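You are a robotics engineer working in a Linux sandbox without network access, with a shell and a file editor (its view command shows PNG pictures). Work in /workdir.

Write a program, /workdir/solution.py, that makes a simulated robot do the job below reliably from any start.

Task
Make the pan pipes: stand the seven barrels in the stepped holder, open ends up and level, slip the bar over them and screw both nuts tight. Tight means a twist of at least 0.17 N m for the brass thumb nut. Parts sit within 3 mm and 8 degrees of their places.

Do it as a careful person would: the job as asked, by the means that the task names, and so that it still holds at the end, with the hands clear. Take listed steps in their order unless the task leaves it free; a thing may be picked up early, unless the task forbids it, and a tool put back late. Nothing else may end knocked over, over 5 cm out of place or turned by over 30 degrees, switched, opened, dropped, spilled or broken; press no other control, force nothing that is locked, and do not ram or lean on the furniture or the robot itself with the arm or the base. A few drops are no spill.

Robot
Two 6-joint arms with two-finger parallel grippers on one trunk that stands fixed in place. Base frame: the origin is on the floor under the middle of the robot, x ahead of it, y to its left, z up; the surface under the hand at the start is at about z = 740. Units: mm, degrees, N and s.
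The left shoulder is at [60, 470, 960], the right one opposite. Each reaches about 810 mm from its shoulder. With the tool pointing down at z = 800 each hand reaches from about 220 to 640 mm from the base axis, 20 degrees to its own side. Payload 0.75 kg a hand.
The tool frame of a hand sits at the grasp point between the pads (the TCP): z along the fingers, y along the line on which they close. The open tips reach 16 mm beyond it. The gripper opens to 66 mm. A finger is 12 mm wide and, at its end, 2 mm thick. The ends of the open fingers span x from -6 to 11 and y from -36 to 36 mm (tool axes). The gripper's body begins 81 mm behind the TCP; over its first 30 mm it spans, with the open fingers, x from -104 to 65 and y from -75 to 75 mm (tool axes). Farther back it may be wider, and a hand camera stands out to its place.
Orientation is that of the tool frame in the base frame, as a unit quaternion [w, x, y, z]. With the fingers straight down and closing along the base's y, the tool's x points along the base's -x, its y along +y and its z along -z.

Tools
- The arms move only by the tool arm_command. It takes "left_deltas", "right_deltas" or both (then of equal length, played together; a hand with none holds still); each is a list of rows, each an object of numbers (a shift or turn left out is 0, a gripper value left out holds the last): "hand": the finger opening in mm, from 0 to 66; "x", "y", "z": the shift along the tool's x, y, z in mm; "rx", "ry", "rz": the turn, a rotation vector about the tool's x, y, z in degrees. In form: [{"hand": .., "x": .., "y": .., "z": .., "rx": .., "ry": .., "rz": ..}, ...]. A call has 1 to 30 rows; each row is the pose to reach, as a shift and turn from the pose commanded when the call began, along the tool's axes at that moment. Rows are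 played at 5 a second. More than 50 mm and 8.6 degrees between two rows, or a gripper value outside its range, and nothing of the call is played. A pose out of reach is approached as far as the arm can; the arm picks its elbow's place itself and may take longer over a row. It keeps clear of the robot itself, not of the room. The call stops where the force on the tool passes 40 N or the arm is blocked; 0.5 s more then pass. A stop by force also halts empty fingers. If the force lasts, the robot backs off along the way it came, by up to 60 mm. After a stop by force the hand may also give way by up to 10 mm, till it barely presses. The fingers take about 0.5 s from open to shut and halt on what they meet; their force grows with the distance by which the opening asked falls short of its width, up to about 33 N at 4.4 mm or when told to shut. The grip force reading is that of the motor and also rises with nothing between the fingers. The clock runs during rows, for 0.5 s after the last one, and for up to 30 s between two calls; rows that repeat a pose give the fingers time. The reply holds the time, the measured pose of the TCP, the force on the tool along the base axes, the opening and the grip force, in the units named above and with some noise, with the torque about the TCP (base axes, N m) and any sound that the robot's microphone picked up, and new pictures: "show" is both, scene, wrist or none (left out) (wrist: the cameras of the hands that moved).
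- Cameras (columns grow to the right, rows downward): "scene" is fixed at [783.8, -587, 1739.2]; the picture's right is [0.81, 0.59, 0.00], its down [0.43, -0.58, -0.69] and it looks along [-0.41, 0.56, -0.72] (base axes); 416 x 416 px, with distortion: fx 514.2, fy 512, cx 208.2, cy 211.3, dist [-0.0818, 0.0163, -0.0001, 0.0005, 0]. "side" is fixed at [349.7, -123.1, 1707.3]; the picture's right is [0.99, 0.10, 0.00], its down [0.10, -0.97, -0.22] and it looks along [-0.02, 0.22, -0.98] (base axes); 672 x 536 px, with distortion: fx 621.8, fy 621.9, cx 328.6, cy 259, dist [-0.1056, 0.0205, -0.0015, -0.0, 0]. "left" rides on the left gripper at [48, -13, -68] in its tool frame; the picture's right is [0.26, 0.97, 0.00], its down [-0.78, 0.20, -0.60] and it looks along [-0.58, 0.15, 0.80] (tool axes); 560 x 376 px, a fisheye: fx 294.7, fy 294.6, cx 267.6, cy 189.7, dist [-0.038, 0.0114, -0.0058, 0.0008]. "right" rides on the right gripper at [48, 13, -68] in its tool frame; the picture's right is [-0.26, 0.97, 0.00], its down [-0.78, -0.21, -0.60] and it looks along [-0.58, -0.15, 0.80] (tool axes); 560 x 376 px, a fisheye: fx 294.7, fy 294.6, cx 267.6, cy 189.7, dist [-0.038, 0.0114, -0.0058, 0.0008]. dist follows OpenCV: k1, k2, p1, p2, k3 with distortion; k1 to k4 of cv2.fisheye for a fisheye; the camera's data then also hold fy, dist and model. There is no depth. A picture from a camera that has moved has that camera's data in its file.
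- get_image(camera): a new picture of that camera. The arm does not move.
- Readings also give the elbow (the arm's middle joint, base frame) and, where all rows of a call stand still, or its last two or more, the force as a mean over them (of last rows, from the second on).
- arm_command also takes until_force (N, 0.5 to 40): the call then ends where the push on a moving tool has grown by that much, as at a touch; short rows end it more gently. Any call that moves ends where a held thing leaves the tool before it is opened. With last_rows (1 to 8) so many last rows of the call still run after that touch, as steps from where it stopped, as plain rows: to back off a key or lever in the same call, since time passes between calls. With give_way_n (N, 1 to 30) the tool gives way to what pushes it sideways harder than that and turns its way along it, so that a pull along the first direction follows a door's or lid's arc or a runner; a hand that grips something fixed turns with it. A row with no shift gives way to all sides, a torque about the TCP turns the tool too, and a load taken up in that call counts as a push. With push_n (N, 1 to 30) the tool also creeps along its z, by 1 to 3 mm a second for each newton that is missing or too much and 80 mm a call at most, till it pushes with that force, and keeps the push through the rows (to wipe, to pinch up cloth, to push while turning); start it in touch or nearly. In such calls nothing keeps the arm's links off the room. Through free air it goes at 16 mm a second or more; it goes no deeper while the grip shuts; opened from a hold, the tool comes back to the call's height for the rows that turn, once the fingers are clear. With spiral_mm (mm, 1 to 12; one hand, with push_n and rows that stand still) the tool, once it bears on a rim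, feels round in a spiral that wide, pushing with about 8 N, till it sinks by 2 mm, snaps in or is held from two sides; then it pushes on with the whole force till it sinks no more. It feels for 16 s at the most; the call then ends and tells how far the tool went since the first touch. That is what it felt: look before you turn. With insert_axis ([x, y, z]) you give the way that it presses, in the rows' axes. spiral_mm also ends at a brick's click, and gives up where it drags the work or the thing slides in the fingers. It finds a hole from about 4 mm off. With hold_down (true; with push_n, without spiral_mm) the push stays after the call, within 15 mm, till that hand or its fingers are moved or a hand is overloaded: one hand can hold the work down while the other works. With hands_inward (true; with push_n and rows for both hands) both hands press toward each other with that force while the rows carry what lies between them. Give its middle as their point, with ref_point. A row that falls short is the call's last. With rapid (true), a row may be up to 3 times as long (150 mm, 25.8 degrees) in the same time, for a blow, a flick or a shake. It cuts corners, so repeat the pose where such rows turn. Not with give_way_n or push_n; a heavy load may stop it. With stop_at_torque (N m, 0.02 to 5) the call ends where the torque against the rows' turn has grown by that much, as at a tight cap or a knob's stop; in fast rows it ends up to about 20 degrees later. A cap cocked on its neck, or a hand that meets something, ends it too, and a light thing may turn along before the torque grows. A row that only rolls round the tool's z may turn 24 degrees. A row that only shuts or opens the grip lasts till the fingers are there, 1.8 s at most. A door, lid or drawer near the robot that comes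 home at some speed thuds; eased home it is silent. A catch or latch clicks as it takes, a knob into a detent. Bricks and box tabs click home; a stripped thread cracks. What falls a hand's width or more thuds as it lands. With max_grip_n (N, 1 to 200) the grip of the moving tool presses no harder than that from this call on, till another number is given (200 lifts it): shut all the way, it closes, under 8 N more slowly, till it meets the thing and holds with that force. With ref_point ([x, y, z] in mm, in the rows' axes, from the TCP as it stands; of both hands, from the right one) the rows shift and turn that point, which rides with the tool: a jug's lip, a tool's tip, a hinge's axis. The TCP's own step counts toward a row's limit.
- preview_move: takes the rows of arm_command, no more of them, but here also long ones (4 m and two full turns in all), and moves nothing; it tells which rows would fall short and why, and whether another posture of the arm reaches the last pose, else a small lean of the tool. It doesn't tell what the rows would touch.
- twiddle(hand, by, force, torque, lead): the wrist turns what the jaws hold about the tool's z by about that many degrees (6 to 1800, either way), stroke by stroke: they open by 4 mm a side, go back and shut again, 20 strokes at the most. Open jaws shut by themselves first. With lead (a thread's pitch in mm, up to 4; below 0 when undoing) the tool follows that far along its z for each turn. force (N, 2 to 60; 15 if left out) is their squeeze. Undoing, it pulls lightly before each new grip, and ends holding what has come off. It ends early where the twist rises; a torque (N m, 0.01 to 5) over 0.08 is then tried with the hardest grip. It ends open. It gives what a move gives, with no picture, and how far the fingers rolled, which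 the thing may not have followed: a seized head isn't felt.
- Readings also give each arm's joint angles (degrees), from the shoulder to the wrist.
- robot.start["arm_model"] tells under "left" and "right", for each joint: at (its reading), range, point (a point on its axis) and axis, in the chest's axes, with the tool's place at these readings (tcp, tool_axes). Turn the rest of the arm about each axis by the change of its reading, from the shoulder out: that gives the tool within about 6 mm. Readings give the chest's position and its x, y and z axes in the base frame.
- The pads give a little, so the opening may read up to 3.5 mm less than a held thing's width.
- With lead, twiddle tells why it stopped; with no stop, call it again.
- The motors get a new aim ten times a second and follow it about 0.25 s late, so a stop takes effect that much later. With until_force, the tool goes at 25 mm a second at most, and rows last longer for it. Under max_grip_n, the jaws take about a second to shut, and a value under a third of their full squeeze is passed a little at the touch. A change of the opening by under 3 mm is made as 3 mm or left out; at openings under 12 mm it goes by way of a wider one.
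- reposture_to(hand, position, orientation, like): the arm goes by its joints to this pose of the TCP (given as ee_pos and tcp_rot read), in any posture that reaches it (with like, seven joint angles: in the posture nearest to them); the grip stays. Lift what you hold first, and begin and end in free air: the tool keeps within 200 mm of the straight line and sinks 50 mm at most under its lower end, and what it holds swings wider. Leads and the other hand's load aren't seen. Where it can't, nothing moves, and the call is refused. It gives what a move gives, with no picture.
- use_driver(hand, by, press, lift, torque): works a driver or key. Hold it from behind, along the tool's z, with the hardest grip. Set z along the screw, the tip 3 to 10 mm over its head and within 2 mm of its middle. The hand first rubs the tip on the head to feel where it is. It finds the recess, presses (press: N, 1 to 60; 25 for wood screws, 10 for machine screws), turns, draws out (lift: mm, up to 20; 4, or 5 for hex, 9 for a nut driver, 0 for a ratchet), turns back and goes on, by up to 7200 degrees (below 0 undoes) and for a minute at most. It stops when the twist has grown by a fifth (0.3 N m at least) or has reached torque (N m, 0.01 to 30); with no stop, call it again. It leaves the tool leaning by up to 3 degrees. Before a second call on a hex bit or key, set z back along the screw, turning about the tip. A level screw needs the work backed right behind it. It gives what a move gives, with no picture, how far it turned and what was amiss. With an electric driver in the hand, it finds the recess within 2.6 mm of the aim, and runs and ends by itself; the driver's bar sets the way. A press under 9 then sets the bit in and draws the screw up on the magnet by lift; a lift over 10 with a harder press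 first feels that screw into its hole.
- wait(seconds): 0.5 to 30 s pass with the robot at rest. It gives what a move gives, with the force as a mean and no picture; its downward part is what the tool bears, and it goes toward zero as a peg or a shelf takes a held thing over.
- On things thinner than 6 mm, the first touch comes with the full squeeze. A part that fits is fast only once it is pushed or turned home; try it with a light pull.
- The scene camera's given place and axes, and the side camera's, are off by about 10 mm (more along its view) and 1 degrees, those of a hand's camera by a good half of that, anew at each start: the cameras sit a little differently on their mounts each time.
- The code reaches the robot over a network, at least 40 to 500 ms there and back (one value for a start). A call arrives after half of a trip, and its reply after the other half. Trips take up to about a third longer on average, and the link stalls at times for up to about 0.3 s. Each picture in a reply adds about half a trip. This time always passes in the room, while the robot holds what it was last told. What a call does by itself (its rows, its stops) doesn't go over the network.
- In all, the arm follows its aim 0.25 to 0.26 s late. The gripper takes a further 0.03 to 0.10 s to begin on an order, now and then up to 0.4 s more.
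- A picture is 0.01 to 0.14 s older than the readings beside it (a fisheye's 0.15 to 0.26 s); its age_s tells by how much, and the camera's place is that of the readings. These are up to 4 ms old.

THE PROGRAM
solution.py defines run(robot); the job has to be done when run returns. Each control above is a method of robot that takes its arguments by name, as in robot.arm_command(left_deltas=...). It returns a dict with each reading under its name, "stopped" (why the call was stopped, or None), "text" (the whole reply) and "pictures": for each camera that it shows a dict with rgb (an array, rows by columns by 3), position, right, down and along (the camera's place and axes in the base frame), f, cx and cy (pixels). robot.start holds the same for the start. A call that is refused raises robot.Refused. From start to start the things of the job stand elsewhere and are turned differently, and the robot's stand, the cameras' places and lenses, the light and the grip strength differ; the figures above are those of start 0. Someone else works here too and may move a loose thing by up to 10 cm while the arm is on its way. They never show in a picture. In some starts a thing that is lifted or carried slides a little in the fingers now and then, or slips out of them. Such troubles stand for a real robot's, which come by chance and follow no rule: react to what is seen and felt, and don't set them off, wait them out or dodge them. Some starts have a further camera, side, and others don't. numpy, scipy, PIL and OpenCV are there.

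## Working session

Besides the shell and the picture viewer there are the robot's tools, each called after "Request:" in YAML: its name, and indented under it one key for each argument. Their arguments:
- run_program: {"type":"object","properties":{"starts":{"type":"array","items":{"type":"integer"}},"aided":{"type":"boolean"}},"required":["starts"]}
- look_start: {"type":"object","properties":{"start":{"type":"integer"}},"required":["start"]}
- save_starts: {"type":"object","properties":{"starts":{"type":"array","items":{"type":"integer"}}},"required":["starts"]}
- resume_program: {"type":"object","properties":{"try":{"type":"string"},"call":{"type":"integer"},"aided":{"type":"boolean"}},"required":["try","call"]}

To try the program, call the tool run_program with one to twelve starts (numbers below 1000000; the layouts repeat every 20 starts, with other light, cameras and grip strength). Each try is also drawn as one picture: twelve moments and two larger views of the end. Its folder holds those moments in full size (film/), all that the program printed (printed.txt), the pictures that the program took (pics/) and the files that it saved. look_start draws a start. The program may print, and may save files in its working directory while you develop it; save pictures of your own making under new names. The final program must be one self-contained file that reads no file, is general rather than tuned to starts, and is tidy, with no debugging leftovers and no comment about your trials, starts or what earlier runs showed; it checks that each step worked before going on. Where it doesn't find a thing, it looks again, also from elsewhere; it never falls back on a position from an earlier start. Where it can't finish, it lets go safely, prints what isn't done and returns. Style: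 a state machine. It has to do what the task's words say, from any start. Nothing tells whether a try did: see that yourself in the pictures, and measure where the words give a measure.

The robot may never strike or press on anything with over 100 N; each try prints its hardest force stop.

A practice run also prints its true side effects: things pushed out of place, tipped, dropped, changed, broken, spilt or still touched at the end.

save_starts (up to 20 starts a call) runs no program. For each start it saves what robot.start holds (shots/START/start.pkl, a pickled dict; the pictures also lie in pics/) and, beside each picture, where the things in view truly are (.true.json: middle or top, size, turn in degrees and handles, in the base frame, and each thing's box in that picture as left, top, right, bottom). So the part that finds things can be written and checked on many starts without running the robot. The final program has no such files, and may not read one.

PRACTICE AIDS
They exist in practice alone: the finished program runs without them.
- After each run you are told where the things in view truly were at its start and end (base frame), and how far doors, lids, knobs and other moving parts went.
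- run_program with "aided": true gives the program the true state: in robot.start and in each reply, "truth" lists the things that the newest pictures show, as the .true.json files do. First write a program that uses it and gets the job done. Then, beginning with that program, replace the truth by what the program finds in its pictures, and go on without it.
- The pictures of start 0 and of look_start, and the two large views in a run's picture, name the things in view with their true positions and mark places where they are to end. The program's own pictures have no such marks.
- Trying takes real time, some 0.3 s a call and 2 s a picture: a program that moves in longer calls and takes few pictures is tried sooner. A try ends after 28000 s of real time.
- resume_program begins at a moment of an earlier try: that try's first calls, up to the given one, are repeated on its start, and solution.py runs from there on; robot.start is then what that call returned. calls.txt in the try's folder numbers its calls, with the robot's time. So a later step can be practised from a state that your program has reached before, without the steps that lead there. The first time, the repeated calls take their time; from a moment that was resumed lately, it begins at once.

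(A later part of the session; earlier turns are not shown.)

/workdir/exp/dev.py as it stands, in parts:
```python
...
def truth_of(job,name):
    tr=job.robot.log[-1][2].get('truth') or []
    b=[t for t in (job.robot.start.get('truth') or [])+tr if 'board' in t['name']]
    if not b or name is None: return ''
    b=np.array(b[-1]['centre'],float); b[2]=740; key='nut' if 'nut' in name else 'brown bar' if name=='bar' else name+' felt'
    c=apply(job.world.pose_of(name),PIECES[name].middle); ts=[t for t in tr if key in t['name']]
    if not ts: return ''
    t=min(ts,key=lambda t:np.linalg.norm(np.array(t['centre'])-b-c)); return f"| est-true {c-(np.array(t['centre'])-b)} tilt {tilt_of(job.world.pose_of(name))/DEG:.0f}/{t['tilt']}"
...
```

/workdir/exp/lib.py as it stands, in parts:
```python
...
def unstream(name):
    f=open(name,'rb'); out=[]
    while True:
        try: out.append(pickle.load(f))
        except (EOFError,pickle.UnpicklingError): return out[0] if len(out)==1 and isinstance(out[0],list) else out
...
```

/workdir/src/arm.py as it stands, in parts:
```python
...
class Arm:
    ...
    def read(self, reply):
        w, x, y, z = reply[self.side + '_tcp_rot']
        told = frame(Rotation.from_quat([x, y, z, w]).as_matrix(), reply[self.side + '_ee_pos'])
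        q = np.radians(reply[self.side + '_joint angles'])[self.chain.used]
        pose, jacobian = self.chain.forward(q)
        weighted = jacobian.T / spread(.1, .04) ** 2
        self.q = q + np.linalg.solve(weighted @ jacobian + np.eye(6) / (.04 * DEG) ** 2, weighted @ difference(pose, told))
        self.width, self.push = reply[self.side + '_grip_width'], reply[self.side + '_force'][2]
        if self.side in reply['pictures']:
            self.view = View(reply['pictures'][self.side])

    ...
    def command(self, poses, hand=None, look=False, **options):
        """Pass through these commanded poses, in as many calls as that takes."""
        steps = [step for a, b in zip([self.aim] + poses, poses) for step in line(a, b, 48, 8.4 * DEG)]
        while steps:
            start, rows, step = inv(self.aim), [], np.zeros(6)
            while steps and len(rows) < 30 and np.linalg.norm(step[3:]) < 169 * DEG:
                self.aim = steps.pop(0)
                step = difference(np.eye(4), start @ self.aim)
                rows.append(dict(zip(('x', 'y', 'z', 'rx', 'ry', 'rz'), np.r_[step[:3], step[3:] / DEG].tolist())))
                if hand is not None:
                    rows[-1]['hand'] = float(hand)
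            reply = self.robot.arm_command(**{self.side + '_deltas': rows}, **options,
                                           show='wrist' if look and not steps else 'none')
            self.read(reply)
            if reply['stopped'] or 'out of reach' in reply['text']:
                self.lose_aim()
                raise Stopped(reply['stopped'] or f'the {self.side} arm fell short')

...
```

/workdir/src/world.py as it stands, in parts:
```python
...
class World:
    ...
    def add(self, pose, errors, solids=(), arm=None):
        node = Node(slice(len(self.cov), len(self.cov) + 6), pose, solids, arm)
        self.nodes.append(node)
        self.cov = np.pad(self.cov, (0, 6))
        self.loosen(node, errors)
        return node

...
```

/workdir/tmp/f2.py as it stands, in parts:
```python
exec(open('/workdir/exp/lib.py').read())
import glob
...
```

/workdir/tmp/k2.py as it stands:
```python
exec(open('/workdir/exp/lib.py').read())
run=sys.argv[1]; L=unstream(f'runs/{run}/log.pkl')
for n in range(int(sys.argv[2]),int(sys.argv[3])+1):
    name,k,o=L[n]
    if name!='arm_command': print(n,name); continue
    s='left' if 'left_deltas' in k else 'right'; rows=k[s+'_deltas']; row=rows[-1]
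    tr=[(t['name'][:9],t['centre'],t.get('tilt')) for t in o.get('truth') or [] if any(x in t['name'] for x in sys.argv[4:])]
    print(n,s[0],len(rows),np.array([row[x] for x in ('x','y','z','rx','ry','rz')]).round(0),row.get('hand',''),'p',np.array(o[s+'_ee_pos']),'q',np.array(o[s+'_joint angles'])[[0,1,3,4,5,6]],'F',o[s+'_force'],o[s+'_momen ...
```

```bash
cd /workdir && awk '/^== /{n=$(NF-4)} n>=345&&n<=425' runs/027_start2/printed.txt | grep -v "recheck\|== re\|^left\|!stop" | sed 's/board:[^ ]* fingers:[^ ]*//' | cut -c1-210; echo; awk '/^== /{n=$(NF-4)} n>=285&&n<=312' runs/027_start12/printed.txt | grep -v "== re\|^left\|!stop" | sed 's/board:[^ ]* fingers:[^ ]*//' | cut -c1-260
```

```text
== stroke left nut call 350 t 963 real 873
  look 350 l th-1 az128 d [ 0.1  0.3 -0.1] [0.1 0.  0. ]  holder:37/0.89 left nut:78/0.95  | est-true [ 0.2 -1.  -0.4] tilt 0/0
      descend 352 0.5 (-0.9 0.8 10) (-0.3 0.4 -3|1)
      glide 79 torque 0.19 F [3.7, -4.3, 7.3] w 23.5 height 0.6 turns 5.3 th0 az172 pad [-0.7  0.3  2.8] [([492.0, 46.0, 807.0], 1), ([493.0, 46.0, 807.0], 0), ([493.0, 46.0, 807.0], 0), 55.0]
== stroke left nut call 361 t 1012 real 918
  look 361 l th-0 az128 d [0.4 0.2 0. ] [-0.1  0.   0. ]  holder:32/0.81 left nut:77/0.92  | est-true [ 0.2 -0.3 -0.7] tilt 0/0
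      descend 363 0.6 (-0.3 0.8 9) (0.6 -0.2 -1|2)
      glide 79 torque -0.02 F [-0.8, 0.9, -1.2] w 0.0 height 0.0 turns 6.1 th2 az9 pad [14.   3.3  9.1] [([491.0, 46.0, 807.0], 2), 55.0]
== stroke left nut call 369 t 1041 real 941
  look 369 l th-1 az128 d [ 0.1 -0.7  0.2] [ 0.  -0.  -0.2]  holder:44/0.98 left nut:77/0.94  | est-true [-0.9 -1.2 -0.1] tilt 0/0
      descend 372 1.2 (1.2 0.5 11) (0.8 1.1 5|1) (0.2 -1.2 1|2)
      glide 79 torque -0.17 F [-0.4, -1.1, 0.8] w 23.5 height 0.0 turns 6.1 th-0 az111 pad [ 0.2 -1.2  5.1] [([493.0, 45.0, 807.0], 0), 54.0]
== stroke left nut call 377 t 1056 real 952
  look 377 l th1 az128 d [ 0.1  0.1 -0. ] [-0.   0.   0.1]  holder:32/0.84 left nut:86/0.87  | est-true [-0.9 -0.3 -0.5] tilt 0/0
      descend 380 0.4 (-2.3 0.4 11) (-1.6 -0.3 2|2) (-0.2 0.3 -1|2)
      glide 79 torque -0.04 F [-0.7, 1.3, -1.1] w 0.0 height 0.0 turns 6.2 th1 az50 pad [10.2 13.5  5. ] [([491.0, 45.0, 807.0], 2), 54.0]
== stroke left nut call 386 t 1080 real 971
  look 386 l th0 az128 d [ 0.2 -0.   0.1] [-0.  -0.1 -0. ]  holder:27/0.96 left nut:84/0.85  | est-true [-1.  -0.4 -0.6] tilt 0/0
      descend 388 0.7 (-1.4 0.3 8) (-0.6 0.3 -3|1)
      glide 79 torque -0.01 F [0.6, 0.8, -1.4] w 0.0 height 0.0 turns 6.2 th2 az-24 pad [11.  -6.6  7.5] [([491.0, 46.0, 807.0], 2), ([489.0, 48.0, 807.0], 2), 44.0]
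== stroke left nut call 396 t 1113 real 1029
  look 396 l th1 az128 d [ 1.9 -2.1 -0. ] [ 0.1 -0.1 -0.5]  holder:31/0.97 left nut:85/0.94  | est-true [ 1.1 -1.   0.4] tilt 0/0
      descend 401 1.3 (0.7 -0.5 21) (-1.2 0.9 18|-1) (0.2 0.1 12|0) (-0.3 0.4 6|2) (-0.7 1.1 -1|1)
      glide 79 torque -0.02 F [-0.3, -0.6, 0.5] w 0.0 height 0.3 turns 6.2 th-1 az44 pad [-12.3 -18.    5.2] [([492.0, 48.0, 807.0], 2), 43.0]
== stroke left nut call 407 t 1141 real 1054
  look 407 l th0 az128 d [ 0.5  0.7 -0.1] [-0.   0.2  0. ] bar:94/0.65  holder:32/0.91 left nut:87/0.91  | est-true [ 0.7 -0.4 -0.1] tilt 0/0
      descend 409 1.4 (-2.7 0.6 4) (-1.3 -0.4 -4|3)
      glide 79 torque 0.05 F [-0.3, -0.8, -2.5] w 0.0 height 0.0 turns 6.2 th2 az-27 pad [10.3 -5.2  8.8] [([489.0, 48.0, 807.0], 2), ([488.0, 49.0, 807.0], 2), 11.0]
== stroke left nut call 417 t 1174 real 1102
  look 417 l th0 az128 d [ 1.2 -2.1  0.7] [ 0.  -0.3 -0.5]  holder:30/0.93 left nut:85/0.95  | est-true [ 1.7 -0.9  0.5] tilt 0/0
      descend 419 1.0 (-1.7 2.1 9) (0.6 0.7 -4|2)
      glide 67 torque -0.29 F [-6.2, 4.7, -2.6] w 23.5 height 0.4 turns 6.2 th0 az125 pad [-0.9  0.2  3.7] [([490.0, 49.0, 807.0], 0), 7.0]
      glide 15 torque 0.31 F [-8.4, 6.0, -0.3] w 23.5 height 0.4 turns 6.2 th-1 az65 pad [0.6 3.1 4.2] [([490.0, 49.0, 807.0], 1), -18.0]
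== search right nut call 424 t 1188 real 1115
  look 426 r th1 az29 d [-0.7 -0.6 -0.5] [-0.1 -0.1 -0.7]   
  look 427 r th1 az15 d [0.3 0.4 0.3] [0.1 0.  0. ]  holder:4/1.00  
  look 429 r th16 az135 d [0.6 0.8 0.1] [0.1 0.1 0.2]  holder:13/0.85  
  look 431 r th15 az-90 d [ 0.8 -1.   0.1] [-0.  -0.1 -0.3]   
      resting 1.4s spot [  52.  -322.7   12.2] [  51.5 -323.2    0. ] z[ 0.   0.  57.3] match 0.97 holes 0.049 stray 0.05

== pick left nut call 286 t 636 real 587
  look 289 l th-1 az-0 d [-0.   0.1  0.1] [-0.  -0.1 -0. ]  left nut:75/0.00 REFUTED {'left nut'} | est-true [-55.7 -37.6   0. ] tilt 0/0
      recheck left nut gain 133290.816 match 0.00 d [44. 44.  0.] 0.0deg [-69.7 200.4  11. ] z[ 0.   0.  57.3]
== search left nut call 290 t 653 real 600
  look 292 l th1 az0 d [-0.4 -0.  -0.1] [-0.  -0.  -0.1]   
  look 294 l th16 az-150 d [-0.7 -0.2  0.1] [-0.   0.1  0. ]  holder:31/0.68  
  look 298 r th30 az75 d [-0.4 -0.2 -0.2] [ 0. -0.  0.]  holder:50/0.96  
      resting 2.3s spot [-62.1 194.6  52.7] [-12.7 240.1  28.7] z[-23.5 -40.7 -32.7] match 0.82 holes 0.024 stray 0.02
== pick left nut call 298 t 684 real 623
  look 302 l th15 az60 d [0.2 0.3 0.2] [ 0.1  0.  -0.1]   | est-true [-1.6 -2.9  6.7] tilt 125/0
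      recheck left nut gain 0.309 match 0.84 d [3. 0. 0.] 109.3deg [-12.7 240.1  28.7] z[-23.5 -40.7 -32.7]
  look 302 l th15 az60 d [ 0. -0. -0.] [ 0. -0. -0.]   | est-true [ 1.4 -2.9  6.7] tilt 125/0
      descend 307 0.9 (-0.6 -0.6 14) (0.6 -1.1 5|2) (1.1 -1.4 1|2) (-0.8 -0.4 0|-2)
== carry left nut call 309 t 726 real 663
== carry left nut call 310 t 734 real 679
== search left nut call 311 t 736 real 681
  look 312 l th16 az-44 d [0.2 0.  0.8] [-0.1 -0.1  0.1]  holder:7/0.86  
  look 314 l th15 az91 d [ 0.2 -0.3 -0.3] [-0.1 -0.  -0.1]   
  look 316 l th30 az-150 d [-0.2 -0.5 -0.5] [-0.   0.1 -0. ]  holder:70/0.80  
      resting 1.8s spot [ -6.3 238.1 168. ] [ -5.2 235.3  23. ] z[-41.6  39.4   0. ] match 0.60 holes 0.000 stray 0.37
```

```bash
cd /workdir && python3 - <<'E'
exec(open('/workdir/exp/lib.py').read())
L=unstream('runs/027_start2/log.pkl')
seen=set()
for n,(name,k,o) in enumerate(L):
    for l in (o.get('text') or '').split('\n'):
        key=l.split(':')[0][:25]
        import re; key=re.sub(r'\d+','',key)
        if key not in seen: seen.add(key); print(n,l[:120]) if n>0 else 0
for n in list(range(353,358))+list(range(364,367))+[374,382,390,391,392,402,403,411,412,413,420,421,422,423]:
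    name,k,o=L[n]
    if name!='arm_command': continue
    s='left'; w,x,y,z=o[s+'_tcp_rot']; R=Rotation.from_quat([x,y,z,w]).as_matrix()
    print(n,len(k[s+'_deltas']),f"q6 {o[s+'_joint angles'][6]:.0f} T {-R[:,2]@o[s+'_moment']:.2f} w {o[s+'_grip_width']} {o[s+'_grip_force']}",[(t['name'][:5],t['centre'],t['yaw'],t['tilt']) for t in o['truth'] if any(x in t['name'] for x in('nut','brown bar','board')) and t['centre'][1]>0])
E
```

```text
1 left joints allow a turn about the tool's z of: [170.0, -170.0]
2 right joints allow a turn about the tool's z of: [170.0, -170.0]
3 taken
4 left_mean force: [3.16, -0.61, 1.08]
4 right_mean force: [-7.57, -9.03, -3.23]
365 stopped in row 30 (left hand): the held thing left the tool; the commanded pose is now the measured one
374 stopped in row 5 (left hand): the torque grew by the amount asked; the commanded pose is now the measured one
649 stopped in row 20 (right hand): the torque grew by the amount asked; the commanded pose is now the measured one
720 stopped in row 6 (right hand): the torque grew by the amount asked; the commanded pose is now the measured one
353 3 q6 166 T -0.01 w 23.5 21.1 [('slott', [493.0, 46.0, 846.0], -90.0, 0), ('brass', [493.0, 134.0, 858.0], 4.0, 0), ('pan p', [448.0, 45.0, 758.0], -90.0, 0)]
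354 30 q6 46 T 0.07 w 23.5 21.4 [('slott', [492.0, 46.0, 846.0], -90.0, 1), ('brass', [492.0, 134.0, 857.0], -113.0, 1), ('pan p', [448.0, 45.0, 758.0], -90.0, 0)]
355 30 q6 -73 T 0.09 w 23.5 20.9 [('slott', [493.0, 46.0, 846.0], -90.0, 0), ('brass', [493.0, 134.0, 857.0], 127.0, 0), ('pan p', [448.0, 45.0, 758.0], -90.0, 0)]
356 19 q6 -149 T 0.19 w 23.5 21.0 [('slott', [493.0, 46.0, 846.0], -90.0, 0), ('brass', [493.0, 134.0, 857.0], 55.0, 0), ('pan p', [448.0, 45.0, 758.0], -90.0, 0)]
357 3 q6 -149 T 0.02 w 31.5 0.1 [('slott', [493.0, 45.0, 846.0], -90.0, 0), ('brass', [493.0, 133.0, 857.0], 54.0, 0), ('pan p', [448.0, 45.0, 758.0], -90.0, 0)]
364 3 q6 166 T 0.08 w 24.0 20.8 [('slott', [493.0, 45.0, 846.0], -90.0, 0), ('brass', [493.0, 133.0, 857.0], 54.0, 0), ('pan p', [448.0, 45.0, 758.0], -90.0, 0)]
365 30 q6 46 T -0.02 w 0.0 17.0 [('slott', [489.0, 46.0, 846.0], -90.0, 2), ('brass', [488.0, 134.0, 857.0], 55.0, 2), ('pan p', [447.0, 45.0, 758.0], -90.0, 0)]
366 2 q6 46 T -0.04 w 31.9 0.0 [('slott', [493.0, 46.0, 846.0], -90.0, 0), ('brass', [493.0, 134.0, 857.0], 55.0, 0), ('pan p', [447.0, 45.0, 758.0], -90.0, 0)]
374 30 q6 149 T -0.17 w 23.5 21.5 [('slott', [492.0, 45.0, 846.0], -90.0, 0), ('brass', [493.0, 133.0, 857.0], 54.0, 0), ('pan p', [447.0, 45.0, 758.0], -90.0, 0)]
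382 30 q6 86 T -0.04 w 0.0 17.3 [('slott', [489.0, 45.0, 846.0], -90.0, 2), ('brass', [489.0, 133.0, 857.0], 54.0, 2), ('pan p', [447.0, 45.0, 758.0], -90.0, 0)]
390 30 q6 46 T 0.08 w 22.0 20.9 [('slott', [489.0, 46.0, 846.0], -90.0, 2), ('brass', [488.0, 134.0, 857.0], 43.0, 2), ('pan p', [447.0, 45.0, 758.0], -90.0, 0)]
391 30 q6 15 T -0.01 w 0.0 16.8 [('slott', [487.0, 48.0, 846.0], -89.0, 2), ('brass', [486.0, 136.0, 857.0], 44.0, 2), ('pan p', [446.0, 47.0, 758.0], -89.0, 0)]
392 2 q6 15 T -0.04 w 31.9 0.0 [('slott', [491.0, 48.0, 846.0], -89.0, 0), ('brass', [490.0, 136.0, 857.0], 44.0, 0), ('pan p', [446.0, 47.0, 758.0], -89.0, 0)]
402 3 q6 167 T -0.06 w 23.5 21.3 [('slott', [491.0, 48.0, 846.0], -89.0, 0), ('brass', [490.0, 136.0, 857.0], 44.0, 0), ('pan p', [446.0, 47.0, 758.0], -89.0, 0)]
403 30 q6 84 T -0.02 w 0.0 16.7 [('slott', [493.0, 48.0, 846.0], -89.0, 2), ('brass', [493.0, 136.0, 857.0], 43.0, 2), ('pan p', [446.0, 47.0, 758.0], -89.0, 0)]
411 30 q6 46 T 0.07 w 22.7 21.5 [('slott', [487.0, 48.0, 846.0], -89.0, 2), ('brass', [486.0, 136.0, 857.0], 11.0, 2), ('pan p', [446.0, 47.0, 758.0], -89.0, 0)]
412 30 q6 12 T 0.05 w 0.0 16.2 [('slott', [486.0, 49.0, 847.0], -89.0, 2), ('brass', [484.0, 137.0, 857.0], 11.0, 2), ('pan p', [445.0, 48.0, 758.0], -89.0, 0)]
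413 2 q6 12 T -0.06 w 31.9 0.0 [('slott', [490.0, 49.0, 846.0], -89.0, 0), ('brass', [488.0, 137.0, 857.0], 11.0, 0), ('pan p', [445.0, 48.0, 758.0], -89.0, 0)]
420 3 q6 168 T 0.03 w 23.5 20.9 [('slott', [490.0, 49.0, 846.0], -89.0, 1), ('brass', [489.0, 137.0, 857.0], 11.0, 1), ('pan p', [445.0, 48.0, 758.0], -89.0, 0)]
421 30 q6 164 T -0.29 w 23.5 21.0 [('slott', [489.0, 49.0, 846.0], -89.0, 0), ('brass', [487.0, 137.0, 857.0], 7.0, 0), ('pan p', [445.0, 48.0, 758.0], -89.0, 0)]
422 15 q6 104 T 0.31 w 23.5 20.8 [('slott', [490.0, 49.0, 846.0], -89.0, 1), ('brass', [489.0, 137.0, 857.0], -18.0, 1), ('pan p', [445.0, 48.0, 758.0], -89.0, 0)]
423 3 q6 103 T 0.07 w 31.5 0.1 [('slott', [489.0, 49.0, 846.0], -89.0, 0), ('brass', [488.0, 137.0, 857.0], -18.0, 0), ('pan p', [445.0, 48.0, 758.0], -89.0, 0)]
```

```bash
cd /workdir && awk '/^== /{n=$(NF-4)} n>=500&&n<=760' runs/027_start12/printed.txt | grep "glide\|^right\|descend.*inf" | sed 's/board:[^ ]* fingers:[^ ]*//; s/\.0,/,/g; s/\.0\]/]/g' | cut -c7-200 | head -36
```

```text
glide 26 torque 0.10 F [-7.1, -9.3, -0.4] w 23.8 height 5.8 turns 0.0 th14 az-4 pad [-0.   1.2 13.1] [([493, 45, 807], 1), 139]
glide 26 torque 0.08 F [-7.2, -10.2, -0.1] w 23.8 height 6.0 turns 0.3 th14 az-4 pad [ 0.1  1.1 12.6] [([494, 46, 807], 1), 35]
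glide 26 torque 0.08 F [-6.7, -10.8, 0] w 23.5 height 5.8 turns 0.6 th14 az-3 pad [-1.1  0.8 13.9] [([493, 45, 806], 0), -67]
glide 26 torque 0.12 F [-8.2, -9.9, -1.7] w 23.8 height 5.8 turns 0.9 th14 az-4 pad [-0.8  1.4 13.2] [([494, 46, 808], 1), -171]
glide 26 torque 0.15 F [-7.8, -10.2, 0.8] w 23.5 height 5.6 turns 1.2 th14 az-4 pad [ 0.3  0.5 14.6] [([494, 45, 807], 1), 86]
glide 26 torque 0.09 F [-7.3, -10.4, -1.7] w 24.1 height 5.3 turns 1.4 th14 az-4 pad [ 0.9  0.3 11.6] [([494, 46, 807], 1), -19]
glide 26 torque 0.02 F [-7.2, -10.1, 0.7] w 23.5 height 5.1 turns 1.7 th14 az-4 pad [ 0.6  0.5 13.5] [([494, 45, 807], 1), -123]
glide 26 torque 0.04 F [-7.2, -8.9, -1.6] w 23.8 height 4.6 turns 2.0 th14 az-4 pad [-1.3  0.2 10.5] [([493, 45, 807], 0), 133]
glide 26 torque 0.09 F [-8, -10.3, 2.5] w 23.5 height 4.3 turns 2.3 th14 az-4 pad [ 1.4  0.2 12.9] [([494, 45, 807], 1), 28]
glide 26 torque 0.08 F [-7.6, -9.6, 1.2] w 23.8 height 3.9 turns 2.6 th14 az-4 pad [-1.2  0.6 10.1] [([493, 45, 807], 0), -75]
glide 26 torque 0.09 F [-7.6, -11.2, -0.3] w 23.5 height 3.8 turns 2.9 th14 az-4 pad [-0.1  0.8 11.1] [([493, 46, 807], 0), 179]
glide 26 torque 0.07 F [-5.8, -6.2, -1.4] w 23.8 height 3.5 turns 3.2 th14 az-4 pad [-0.2  1.2  9. ] [([493, 46, 807], 0), 77]
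glide 26 torque 0.15 F [-5.6, -8.2, -0.3] w 23.5 height 3.3 turns 3.5 th14 az-4 pad [ 1.8  0.8 11.7] [([494, 46, 807], 0), -30]
glide 26 torque 0.08 F [-6.7, -9.1, 1.9] w 23.8 height 3.0 turns 3.8 th15 az-3 pad [0.5 0.9 9.4] [([493, 45, 806], 0), -131]
nut: the fingers missed it
descend 657 inf (3.3 -4.3 23) (0.6 -1.3 16|-2) (0.9 -0.2 11|4) (1.0 -0.2 11|5) (-0.9 -0.7 11|-1) (2.0 -0.1 11|8) (0.7 -0.1 11|3) (0.4 -0.1 11|4) (0.6 0.0 11|7) (0.5 0.1 11|-1)
descend 667 inf (0.8 0.2 12) (2.5 0.2 11|7) (1.5 0.2 11|1) (2.9 0.3 11|10) (-1.7 -0.1 11|-1) (2.2 0.3 10|9) (-3.2 -0.0 10|-2) (3.6 0.8 10|12) (2.9 0.9 10|7) (0.2 0.8 11|0)
nut: the fingers did not get round it
nut: the fingers missed it
nut: the fingers missed it
nut: stopped in row 8 (right hand): the held thing left the tool; the commanded pose is now the measured one
nut: it slipped out
```

```bash
cd /workdir && for r in runs/01[2-7]*; do echo "## $r $(wc -l < $r/printed.txt) $(grep -ci 'yaw\|torq' $r/printed.txt)"; done; tail -25 exp/t6.py | cut -c1-240; grep -v '^\.\.\.' runs/017_start5/printed.txt | tail -32 | cut -c1-200
```

```text
## runs/012_start5 120 0
## runs/013_start5 75 1
## runs/014_start5 54 0
## runs/015_start5 50 2
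## runs/016_start5 21 2
## runs/017_start5 44 18
def truth(r,name,b):
    return [(np.array(t['centre'])-b,t['tilt'],t['yaw']) for t in r.get('truth',[]) if name in t['name']]
def run(robot):
    robot=Rec(robot)
    try:
        tr=robot.start['truth']
        b=np.array([t for t in tr if 'board' in t['name']][0]['centre'],float); b[2]=740
        c,tilt,_=max(truth(robot.start,'nut',b),key=lambda n:n[1]); side='left' if c[1]>0 else 'right'; print(c,tilt)
        w,arms=setup(robot,(side,)); a=arms[side]; sg=1 if c[1]>0 else -1
        for up,az,t,back in [(220,0,0,80),(150,0,0,40),(150,-1,0,30),(150,1,0,30),(100,0,0,20),(100,-1.5,0,20),(100,1.5,0,20),(60,0,0,0),(60,-1.5,0,0),(60,1.5,0,0)]:
            if tilt==180 and up<150: up+=50
            q=a.joints(hand_pose(c+[0,0,up],-sg*.5+az,t)@shifted(back,0,0))
            if q is None or abs(q[5])>3: continue
            a.swing(q,hold=2,show='wrist',hand=50); w.observe(a,a.view,ALL,4)
        a.slide(shifted(z=100)@a.tool(),15)
        if tilt==90:
            for k in (0,1):
                T=inv(w.site.pose)@frame(np.array([[1,0,0],[0,0,1],[0,-1,0.]]),(350,-20,1230))@yawed(-k*math.pi/2)
                q=a.joints(T,np.radians([10,0,130,60,60,0])*[1,1,1,1,1,1]); print(q,np.degrees(a.q))
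                w_,x,y,z=np.roll(Rotation.from_matrix((w.site.pose@T)[:3,:3]).as_quat(),1)
                r=robot.reposture_to(hand=side,position=list((w.site.pose@T)[:3,3]),orientation=[w_,x,y,z]); a.read(r); a.lose_aim()
                a.still(3,hand=36,show='both'); robot.get_image(camera='side')
    finally: robot.dump()
thr 0.11
  phi 72.9 real 73.0 lag 0.66 [-0.19, -0.13, -0.09] [-2.6, 4.6, -0.1] 23.3 [ 45.26  88.98 127.35] [(array([ 45.,  88., 117.]), 0, -19.0)] 
   !stopped 12 stopped in row 4 (left hand): the torque grew by the amount asked; the commanded pose is now the measured one
  phi 101.9 real 74.5 lag 0.00 [0.0, 0.19, -0.17] [0.9, -1.3, 1.7] 23.3 [ 45.53  88.89 127.19] [(array([ 45.,  87., 117.]), 0, -20.0)] ow 4 (left hand): the torque grew by the amount asked; the comman
thr 0.14
  phi 73.0 real 72.5 lag -0.05 [0.03, 0.1, -0.16] [5.2, -4.5, -1.4] 23.3 [ 45.3   88.94 127.07] [(array([ 45.,  87., 117.]), 0, -18.0)] 
   !stopped 14 stopped in row 4 (left hand): the torque grew by the amount asked; the commanded pose is now the measured one
  phi 102.0 real 74.7 lag 0.00 [-0.01, 0.22, -0.2] [2.2, -1.3, -0.3] 23.3 [ 45.72  88.82 127.38] [(array([ 45.,  87., 117.]), 0, -20.0)] ow 4 (left hand): the torque grew by the amount asked; the comm
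thr 0.17
  phi 73.2 real 73.0 lag 0.20 [0.11, 0.08, -0.17] [0.2, 0.5, -0.1] 23.3 [ 45.08  88.86 127.37] [(array([ 45.,  87., 117.]), 0, -18.0)] 
   !stopped 16 stopped in row 11 (left hand): the torque grew by the amount asked; the commanded pose is now the measured one
  phi 102.2 real 82.0 lag 0.00 [0.05, 0.17, -0.1] [1.6, -1.4, 1.5] 23.3 [ 46.02  88.61 127.31] [(array([ 45.,  88., 117.]), 0, -26.0)] ow 11 (left hand): the torque grew by the amount asked; the comma
thr 0.2
  phi 80.5 real 80.7 lag 0.51 [-0.1, -0.06, -0.17] [5.9, -5.1, -1.4] 23.3 [ 45.2   88.49 127.15] [(array([ 45.,  88., 117.]), 0, -24.0)] 
   !stopped 18 stopped in row 8 (left hand): the torque grew by the amount asked; the commanded pose is now the measured one
  phi 109.5 real 86.0 lag 0.00 [-0.03, 0.15, -0.13] [0.9, -0.9, -0.1] 23.3 [ 44.27  88.8  128.21] [(array([ 44.,  88., 118.]), 1, -28.0)] ow 8 (left hand): the torque grew by the amount asked; the com
thr 0.23
  phi 84.5 real 84.4 lag 0.26 [0.01, 0.06, -0.17] [-4.7, 5.8, 3.1] 23.3 [ 45.15  88.83 127.49] [(array([ 44.,  88., 117.]), 0, -28.0)] 
   !stopped 20 stopped in row 8 (left hand): the torque grew by the amount asked; the commanded pose is now the measured one
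  phi 113.5 real 90.0 lag 0.00 [-0.07, 0.1, -0.01] [0.6, -0.8, 1.8] 23.3 [ 46.13  88.5  127.2 ] [(array([ 45.,  88., 117.]), 0, -32.0)] ed in row 8 (left hand): the torque grew by the amount asked; th
thr 0.26
  phi 88.5 real 88.4 lag 0.29 [-0.01, 0.09, -0.21] [5.7, -3.3, -0.6] 23.3 [ 45.21  88.4  127.14] [(array([ 45.,  88., 117.]), 0, -31.0)] 
   !stopped 22 stopped in row 7 (left hand): the torque grew by the amount asked; the commanded pose is now the measured one
  phi 117.5 real 92.9 lag 0.00 [0.0, 0.14, -0.12] [1.1, -1.2, 0.6] 23.5 [ 45.01  88.21 127.37] [(array([ 44.,  88., 117.]), 1, -33.0)] ow 7 (left hand): the torque grew by the amount asked; the comman
thr 0.3
  phi 91.4 real 91.1 lag 0.10 [-0.11, -0.05, -0.17] [-1.2, 3.2, -0.5] 23.3 [ 45.09  88.3  127.37] [(array([ 45.,  88., 117.]), 0, -33.0)] 
   !stopped 24 stopped in row 4 (left hand): the torque grew by the amount asked; the commanded pose is now the measured one
  phi 120.4 real 93.4 lag 0.00 [0.02, 0.16, -0.13] [1.4, -1.5, -0.2] 23.5 [ 44.93  88.17 127.66] [(array([ 44.,  87., 118.]), 1, -34.0)] ow 4 (left hand): the torque grew by the amount asked; the comm
  phi 153.4 real 152.8 lag -1.11 [-0.06, -0.09, 0.25] [-3.9, 4.2, 0.4] 23.5 [ 45.19  88.07 126.96] [(array([ 45.,  88., 117.]), 0, -39.0)] 
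  phi 213.4 real 212.8 lag -1.07 [0.02, 0.09, 0.22] [6.2, -5.0, -0.3] 23.5 [ 45.35  88.46 127.05] [(array([ 45.,  88., 117.]), 0, -40.0)] 
  phi 273.4 real 272.5 lag -1.21 [0.04, 0.06, 0.17] [5.6, -5.4, -1.1] 23.5 [ 45.28  88.08 126.71] [(array([ 45.,  88., 117.]), 0, -40.0)] 
[(array([ 45.,  88., 117.]), 0, -40.0)]
```

```bash
cd /workdir && awk '/^== /{n=$(NF-4)} n>=625&&n<=660' runs/027_start12/printed.txt | grep -v "== re\|!stop" | sed 's/board:[^ ]* fingers:[^ ]*//; s/\.0,/,/g; s/\.0\]/]/g' | cut -c1-200; python3 tmp/k2.py 027_start12 634 646 holder | sed 's/p \[.*q \[/q [/' | cut -c1-200
```

```text
== stroke right nut call 628 t 1790 real 1583
  look 628 r th14 az100 d [ 0.  -0.   0.2] [0. 0. 0.]  holder:48/0.48 right nut:71/0.96 REFUTED {'holder'} | est-true [ 0.  -0.4  0.9] tilt 0/0
      recheck right nut gain 0.002 match 0.94 d [0.  0.  0.5] 0.0deg [ 45.  -88.4 112.9] z[ 0.  -0.1 57.3]
      descend 631 0.7 (-2.1 0.8 9) (-1.6 -1.8 -7|-0) (-0.7 0.0 -9|1)
right nut: the fingers missed it
== search right nut call 633 t 1799 real 1590
  look 635 r th15 az89 d [ 0.3  0.3 -0.2] [ 0.  0. -0.]  holder:41/0.83  
  look 636 r th30 az-14 d [0.1 0.  1. ] [ 0.1 -0.1  0.1] bar:111/0.61  holder:26/0.77  
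  look 637 r th-16 az-90 d [ 0.3  0.5 -0.9] [-0.1  0.1  0. ] bar:49/0.69  holder:6/0.33  
      resting 1.7s spot [ 46.  -88.4 121.3] [ 47.  -88.3 111.9] z[-8.1  3.9 56.6] match 0.90 holes 0.028 stray 0.04
== pick right nut call 637 t 1815 real 1603
  look 640 r th17 az95 d [0.  0.1 0.1] [-0.   0.1 -0. ]  holder:61/0.93 right nut:79/0.66  | est-true [ 0.8 -0.2  0.1] tilt 8/0
      recheck right nut gain 0.023 match 0.94 d [0. 0. 0.] 33.0deg [ 46.8 -88.7 112.1] z[-7.7  3.4 56.7]
      descend 643 1.3 (0.3 -2.2 15) (1.0 0.2 7|1) (1.1 0.6 -1|1)
== carry right nut call 645 t 1837 real 1620
  look 647 r th20 az60 d [ 0.   0.  -0.1] [-0.1 -0.   0. ] bar:68/0.03  holder:71/0.14 right nut:97/0.81 REFUTED {'bar', 'holder'} | est-true [-0.9 -0.5  0. ] tilt 5/6
      recheck right nut gain 0.015 match 0.95 d [ 0.2  0.3 -0.9] 4.1deg hand [ 1.3 -0.1  5.4] -25.4
== insert right nut call 648 t 1844 real 1631
      descend 657 inf (3.3 -4.3 23) (0.6 -1.3 16|-2) (0.9 -0.2 11|4) (1.0 -0.2 11|5) (-0.9 -0.7 11|-1) (2.0 -0.1 11|8) (0.7 -0.1 11|3) (0.4 -0.1 11|4) (0.6 0.0 11|7) (0.5 0.1 11|-1)
  look 658 r th27 az59 d [0.2 0.1 0.3] [ 0. -0. -0.] bar:93/0.08  holder:59/0.31 right nut:98/0.85 REFUTED {'bar', 'holder'} | est-true [0.1 0.1 0.1] tilt 1/1
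      recheck right nut gain 0.009 match 0.98 d [ 0.6  0.9 -1.1] 4.1deg hand [ 1.2 -0.   5.3] -25.4
      descend 667 inf (0.8 0.2 12) (2.5 0.2 11|7) (1.5 0.2 11|1) (2.9 0.3 11|10) (-1.7 -0.1 11|-1) (2.2 0.3 10|9) (-3.2 -0.0 10|-2) (3.6 0.8 10|12) (2.9 0.9 10|7) (0.2 0.8 11|0)
      descend 695 3.7 (0.2 0.8 21) (1.6 0.6 20|5) (-0.0 -0.2 20|1) (2.0 0.5 20|7) (0.5 0.4 20|-0) (1.3 1.0 20|8) (0.4 0.5 20|3) (0.5 0.6 20|6) (0.6 0.7 20|7) (-0.8 0.1 20|1) (2.2 1.2 20|13) (1.2 -0.1 
  look 696 r th27 az60 d [-0.1 -0.2  0. ] [-0.  0. -0.] bar:66/0.39  holder:61/0.64 right nut:96/0.76 REFUTED {'bar'} | est-true [ 0.4  0.8 -0.2] tilt 2/2
      recheck right nut gain 0.011 match 0.95 d [ 0.1  0.2 -0.4] 4.1deg hand [ 1.4 -0.   4.7] -25.7
  look 698 r th27 az59 d [ 0.2  0.3 -0. ] [-0.   0.1 -0. ]  holder:58/0.98 right nut:74/0.96  | est-true [-0.2 -0.5  0.3] tilt 0/0
      recheck right nut gain 0.000 match 0.96 d [0. 0. 0.] 0.0deg [ 44.8 -87.4 112.3] z[-0.1 -0.1 57.3]
634 r 4 [-11.  -5. -43.   1.  -0.   1.]  q [ 42.2  57.2  27.2   9.4  87.4 -56.6] F [-8.3, -8.2, -1.3] [0.06, 0.01, 0.08] 33.0 0.1  [('stepped p', [493.0, 45.0, 806.0], 0)]
635 r 9 [ 11.  -0. -30.   4.  -2.  10.] 50.0 q [ 41.5  47.2  44.4   9.1  76.5 -48.2] F [9.3, 8.2, 0.5] [0.01, 0.03, 0.06] 50.0 0.0  [('stepped p', [493.0, 45.0, 806.0], 0)]
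636 r 28 [-25.  33.  31.  38. -10.  95.] 50.0 q [ 57.9  48.2  48.9 -32.   73.2  79.2] F [-0.4, -1.3, 1.8] [0.02, 0.03, 0.08] 50.0 0.0  [('stepped p', [493.0, 45.0, 806.0], 0)]
637 r 24 [-54. -32.   1.  10.  37.  79.] 50.0 q [ 40.1  46.6  45.2   9.9  76.6 129.9] F [1.7, 2.0, -1.2] [-0.02, -0.06, 0.01] 50.0 0.0  [('stepped p', [493.0, 45.0, 806.0], 0)]
638 r 30 [  18.  -14.   17.   -2.   -6. -157.] 39.7 q [ 43.1  44.6  51.1   6.5  68.4 -22.4] F [2.8, 3.0, -1.3] [0.05, -0.03, -0.03] 39.8 0.0  [('stepped p', [493.0, 45.0, 806.0], 0)]
639 r 11 [ -2.   3.   3.   1.  -0. -31.] 39.7 q [ 43.8  44.   52.7   5.5  66.6 -52.9] F [-0.2, -0.1, -2.8] [0.1, -0.01, -0.07] 39.8 0.1  [('stepped p', [493.0, 45.0, 806.0], 0)]
640 r 5 [17.  2. 31. -2.  1.  1.]  q [ 43.4  45.3  53.8   6.   64.8 -53.7] F [-1.9, -0.5, 1.7] [-0.08, -0.01, -0.07] 39.8 0.0  [('stepped p', [493.0, 45.0, 806.0], 0)]
641 r 2 [ 2. -0.  4.  0. -1.  0.]  q [ 43.1  45.3  54.9   6.5  63.2 -54.4] F [2.3, 2.0, 2.1] [-0.08, 0.03, -0.03] 39.8 0.1  [('stepped p', [493.0, 45.0, 806.0], 0)]
642 r 8 [-5.  4. 10.  0.  0.  0.]  q [ 43.2  46.   55.2   6.5  62.  -54.1] F [-2.3, -3.4, 0.7] [-0.09, -0.01, 0.07] 39.8 0.1  [('stepped p', [493.0, 45.0, 806.0], 0)]
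643 r 6 [ 5. -4.  5.  0.  0.  0.]  q [ 43.2  46.8  55.2   6.7  61.4 -54.3] F [-7.2, -5.4, 0.6] [-0.04, 0.0, -0.09] 39.8 0.1  [('stepped p', [493.0, 45.0, 806.0], 0)]
644 r 3 [0. 0. 0. 0. 0. 0.] 0.0 q [ 43.2  46.9  55.1   7.3  61.7 -54.4] F [-7.9, -5.7, 1.4] [-0.01, 0.23, -0.11] 24.5 24.4  [('stepped p', [493.0, 45.0, 807.0], 0)]
645 r 9 [-14.  -8. -46.   1.  -1.   1.]  q [ 43.5  46.   53.2   7.1  65.7 -53.8] F [1.9, 4.2, -9.1] [0.06, -0.01, 0.02] 24.1 23.5  [('stepped p', [491.0, 45.0, 822.0], 3)]
646 r 2 [ -4.  -2. -18.  -0.   0.   0.]  q [ 43.2  44.8  50.6   6.7  68.9 -53.4] F [1.0, 1.8, -5.1] [0.08, 0.01, 0.06] 24.1 24.0  [('stepped p', [493.0, 38.0, 840.0], 8)]
```

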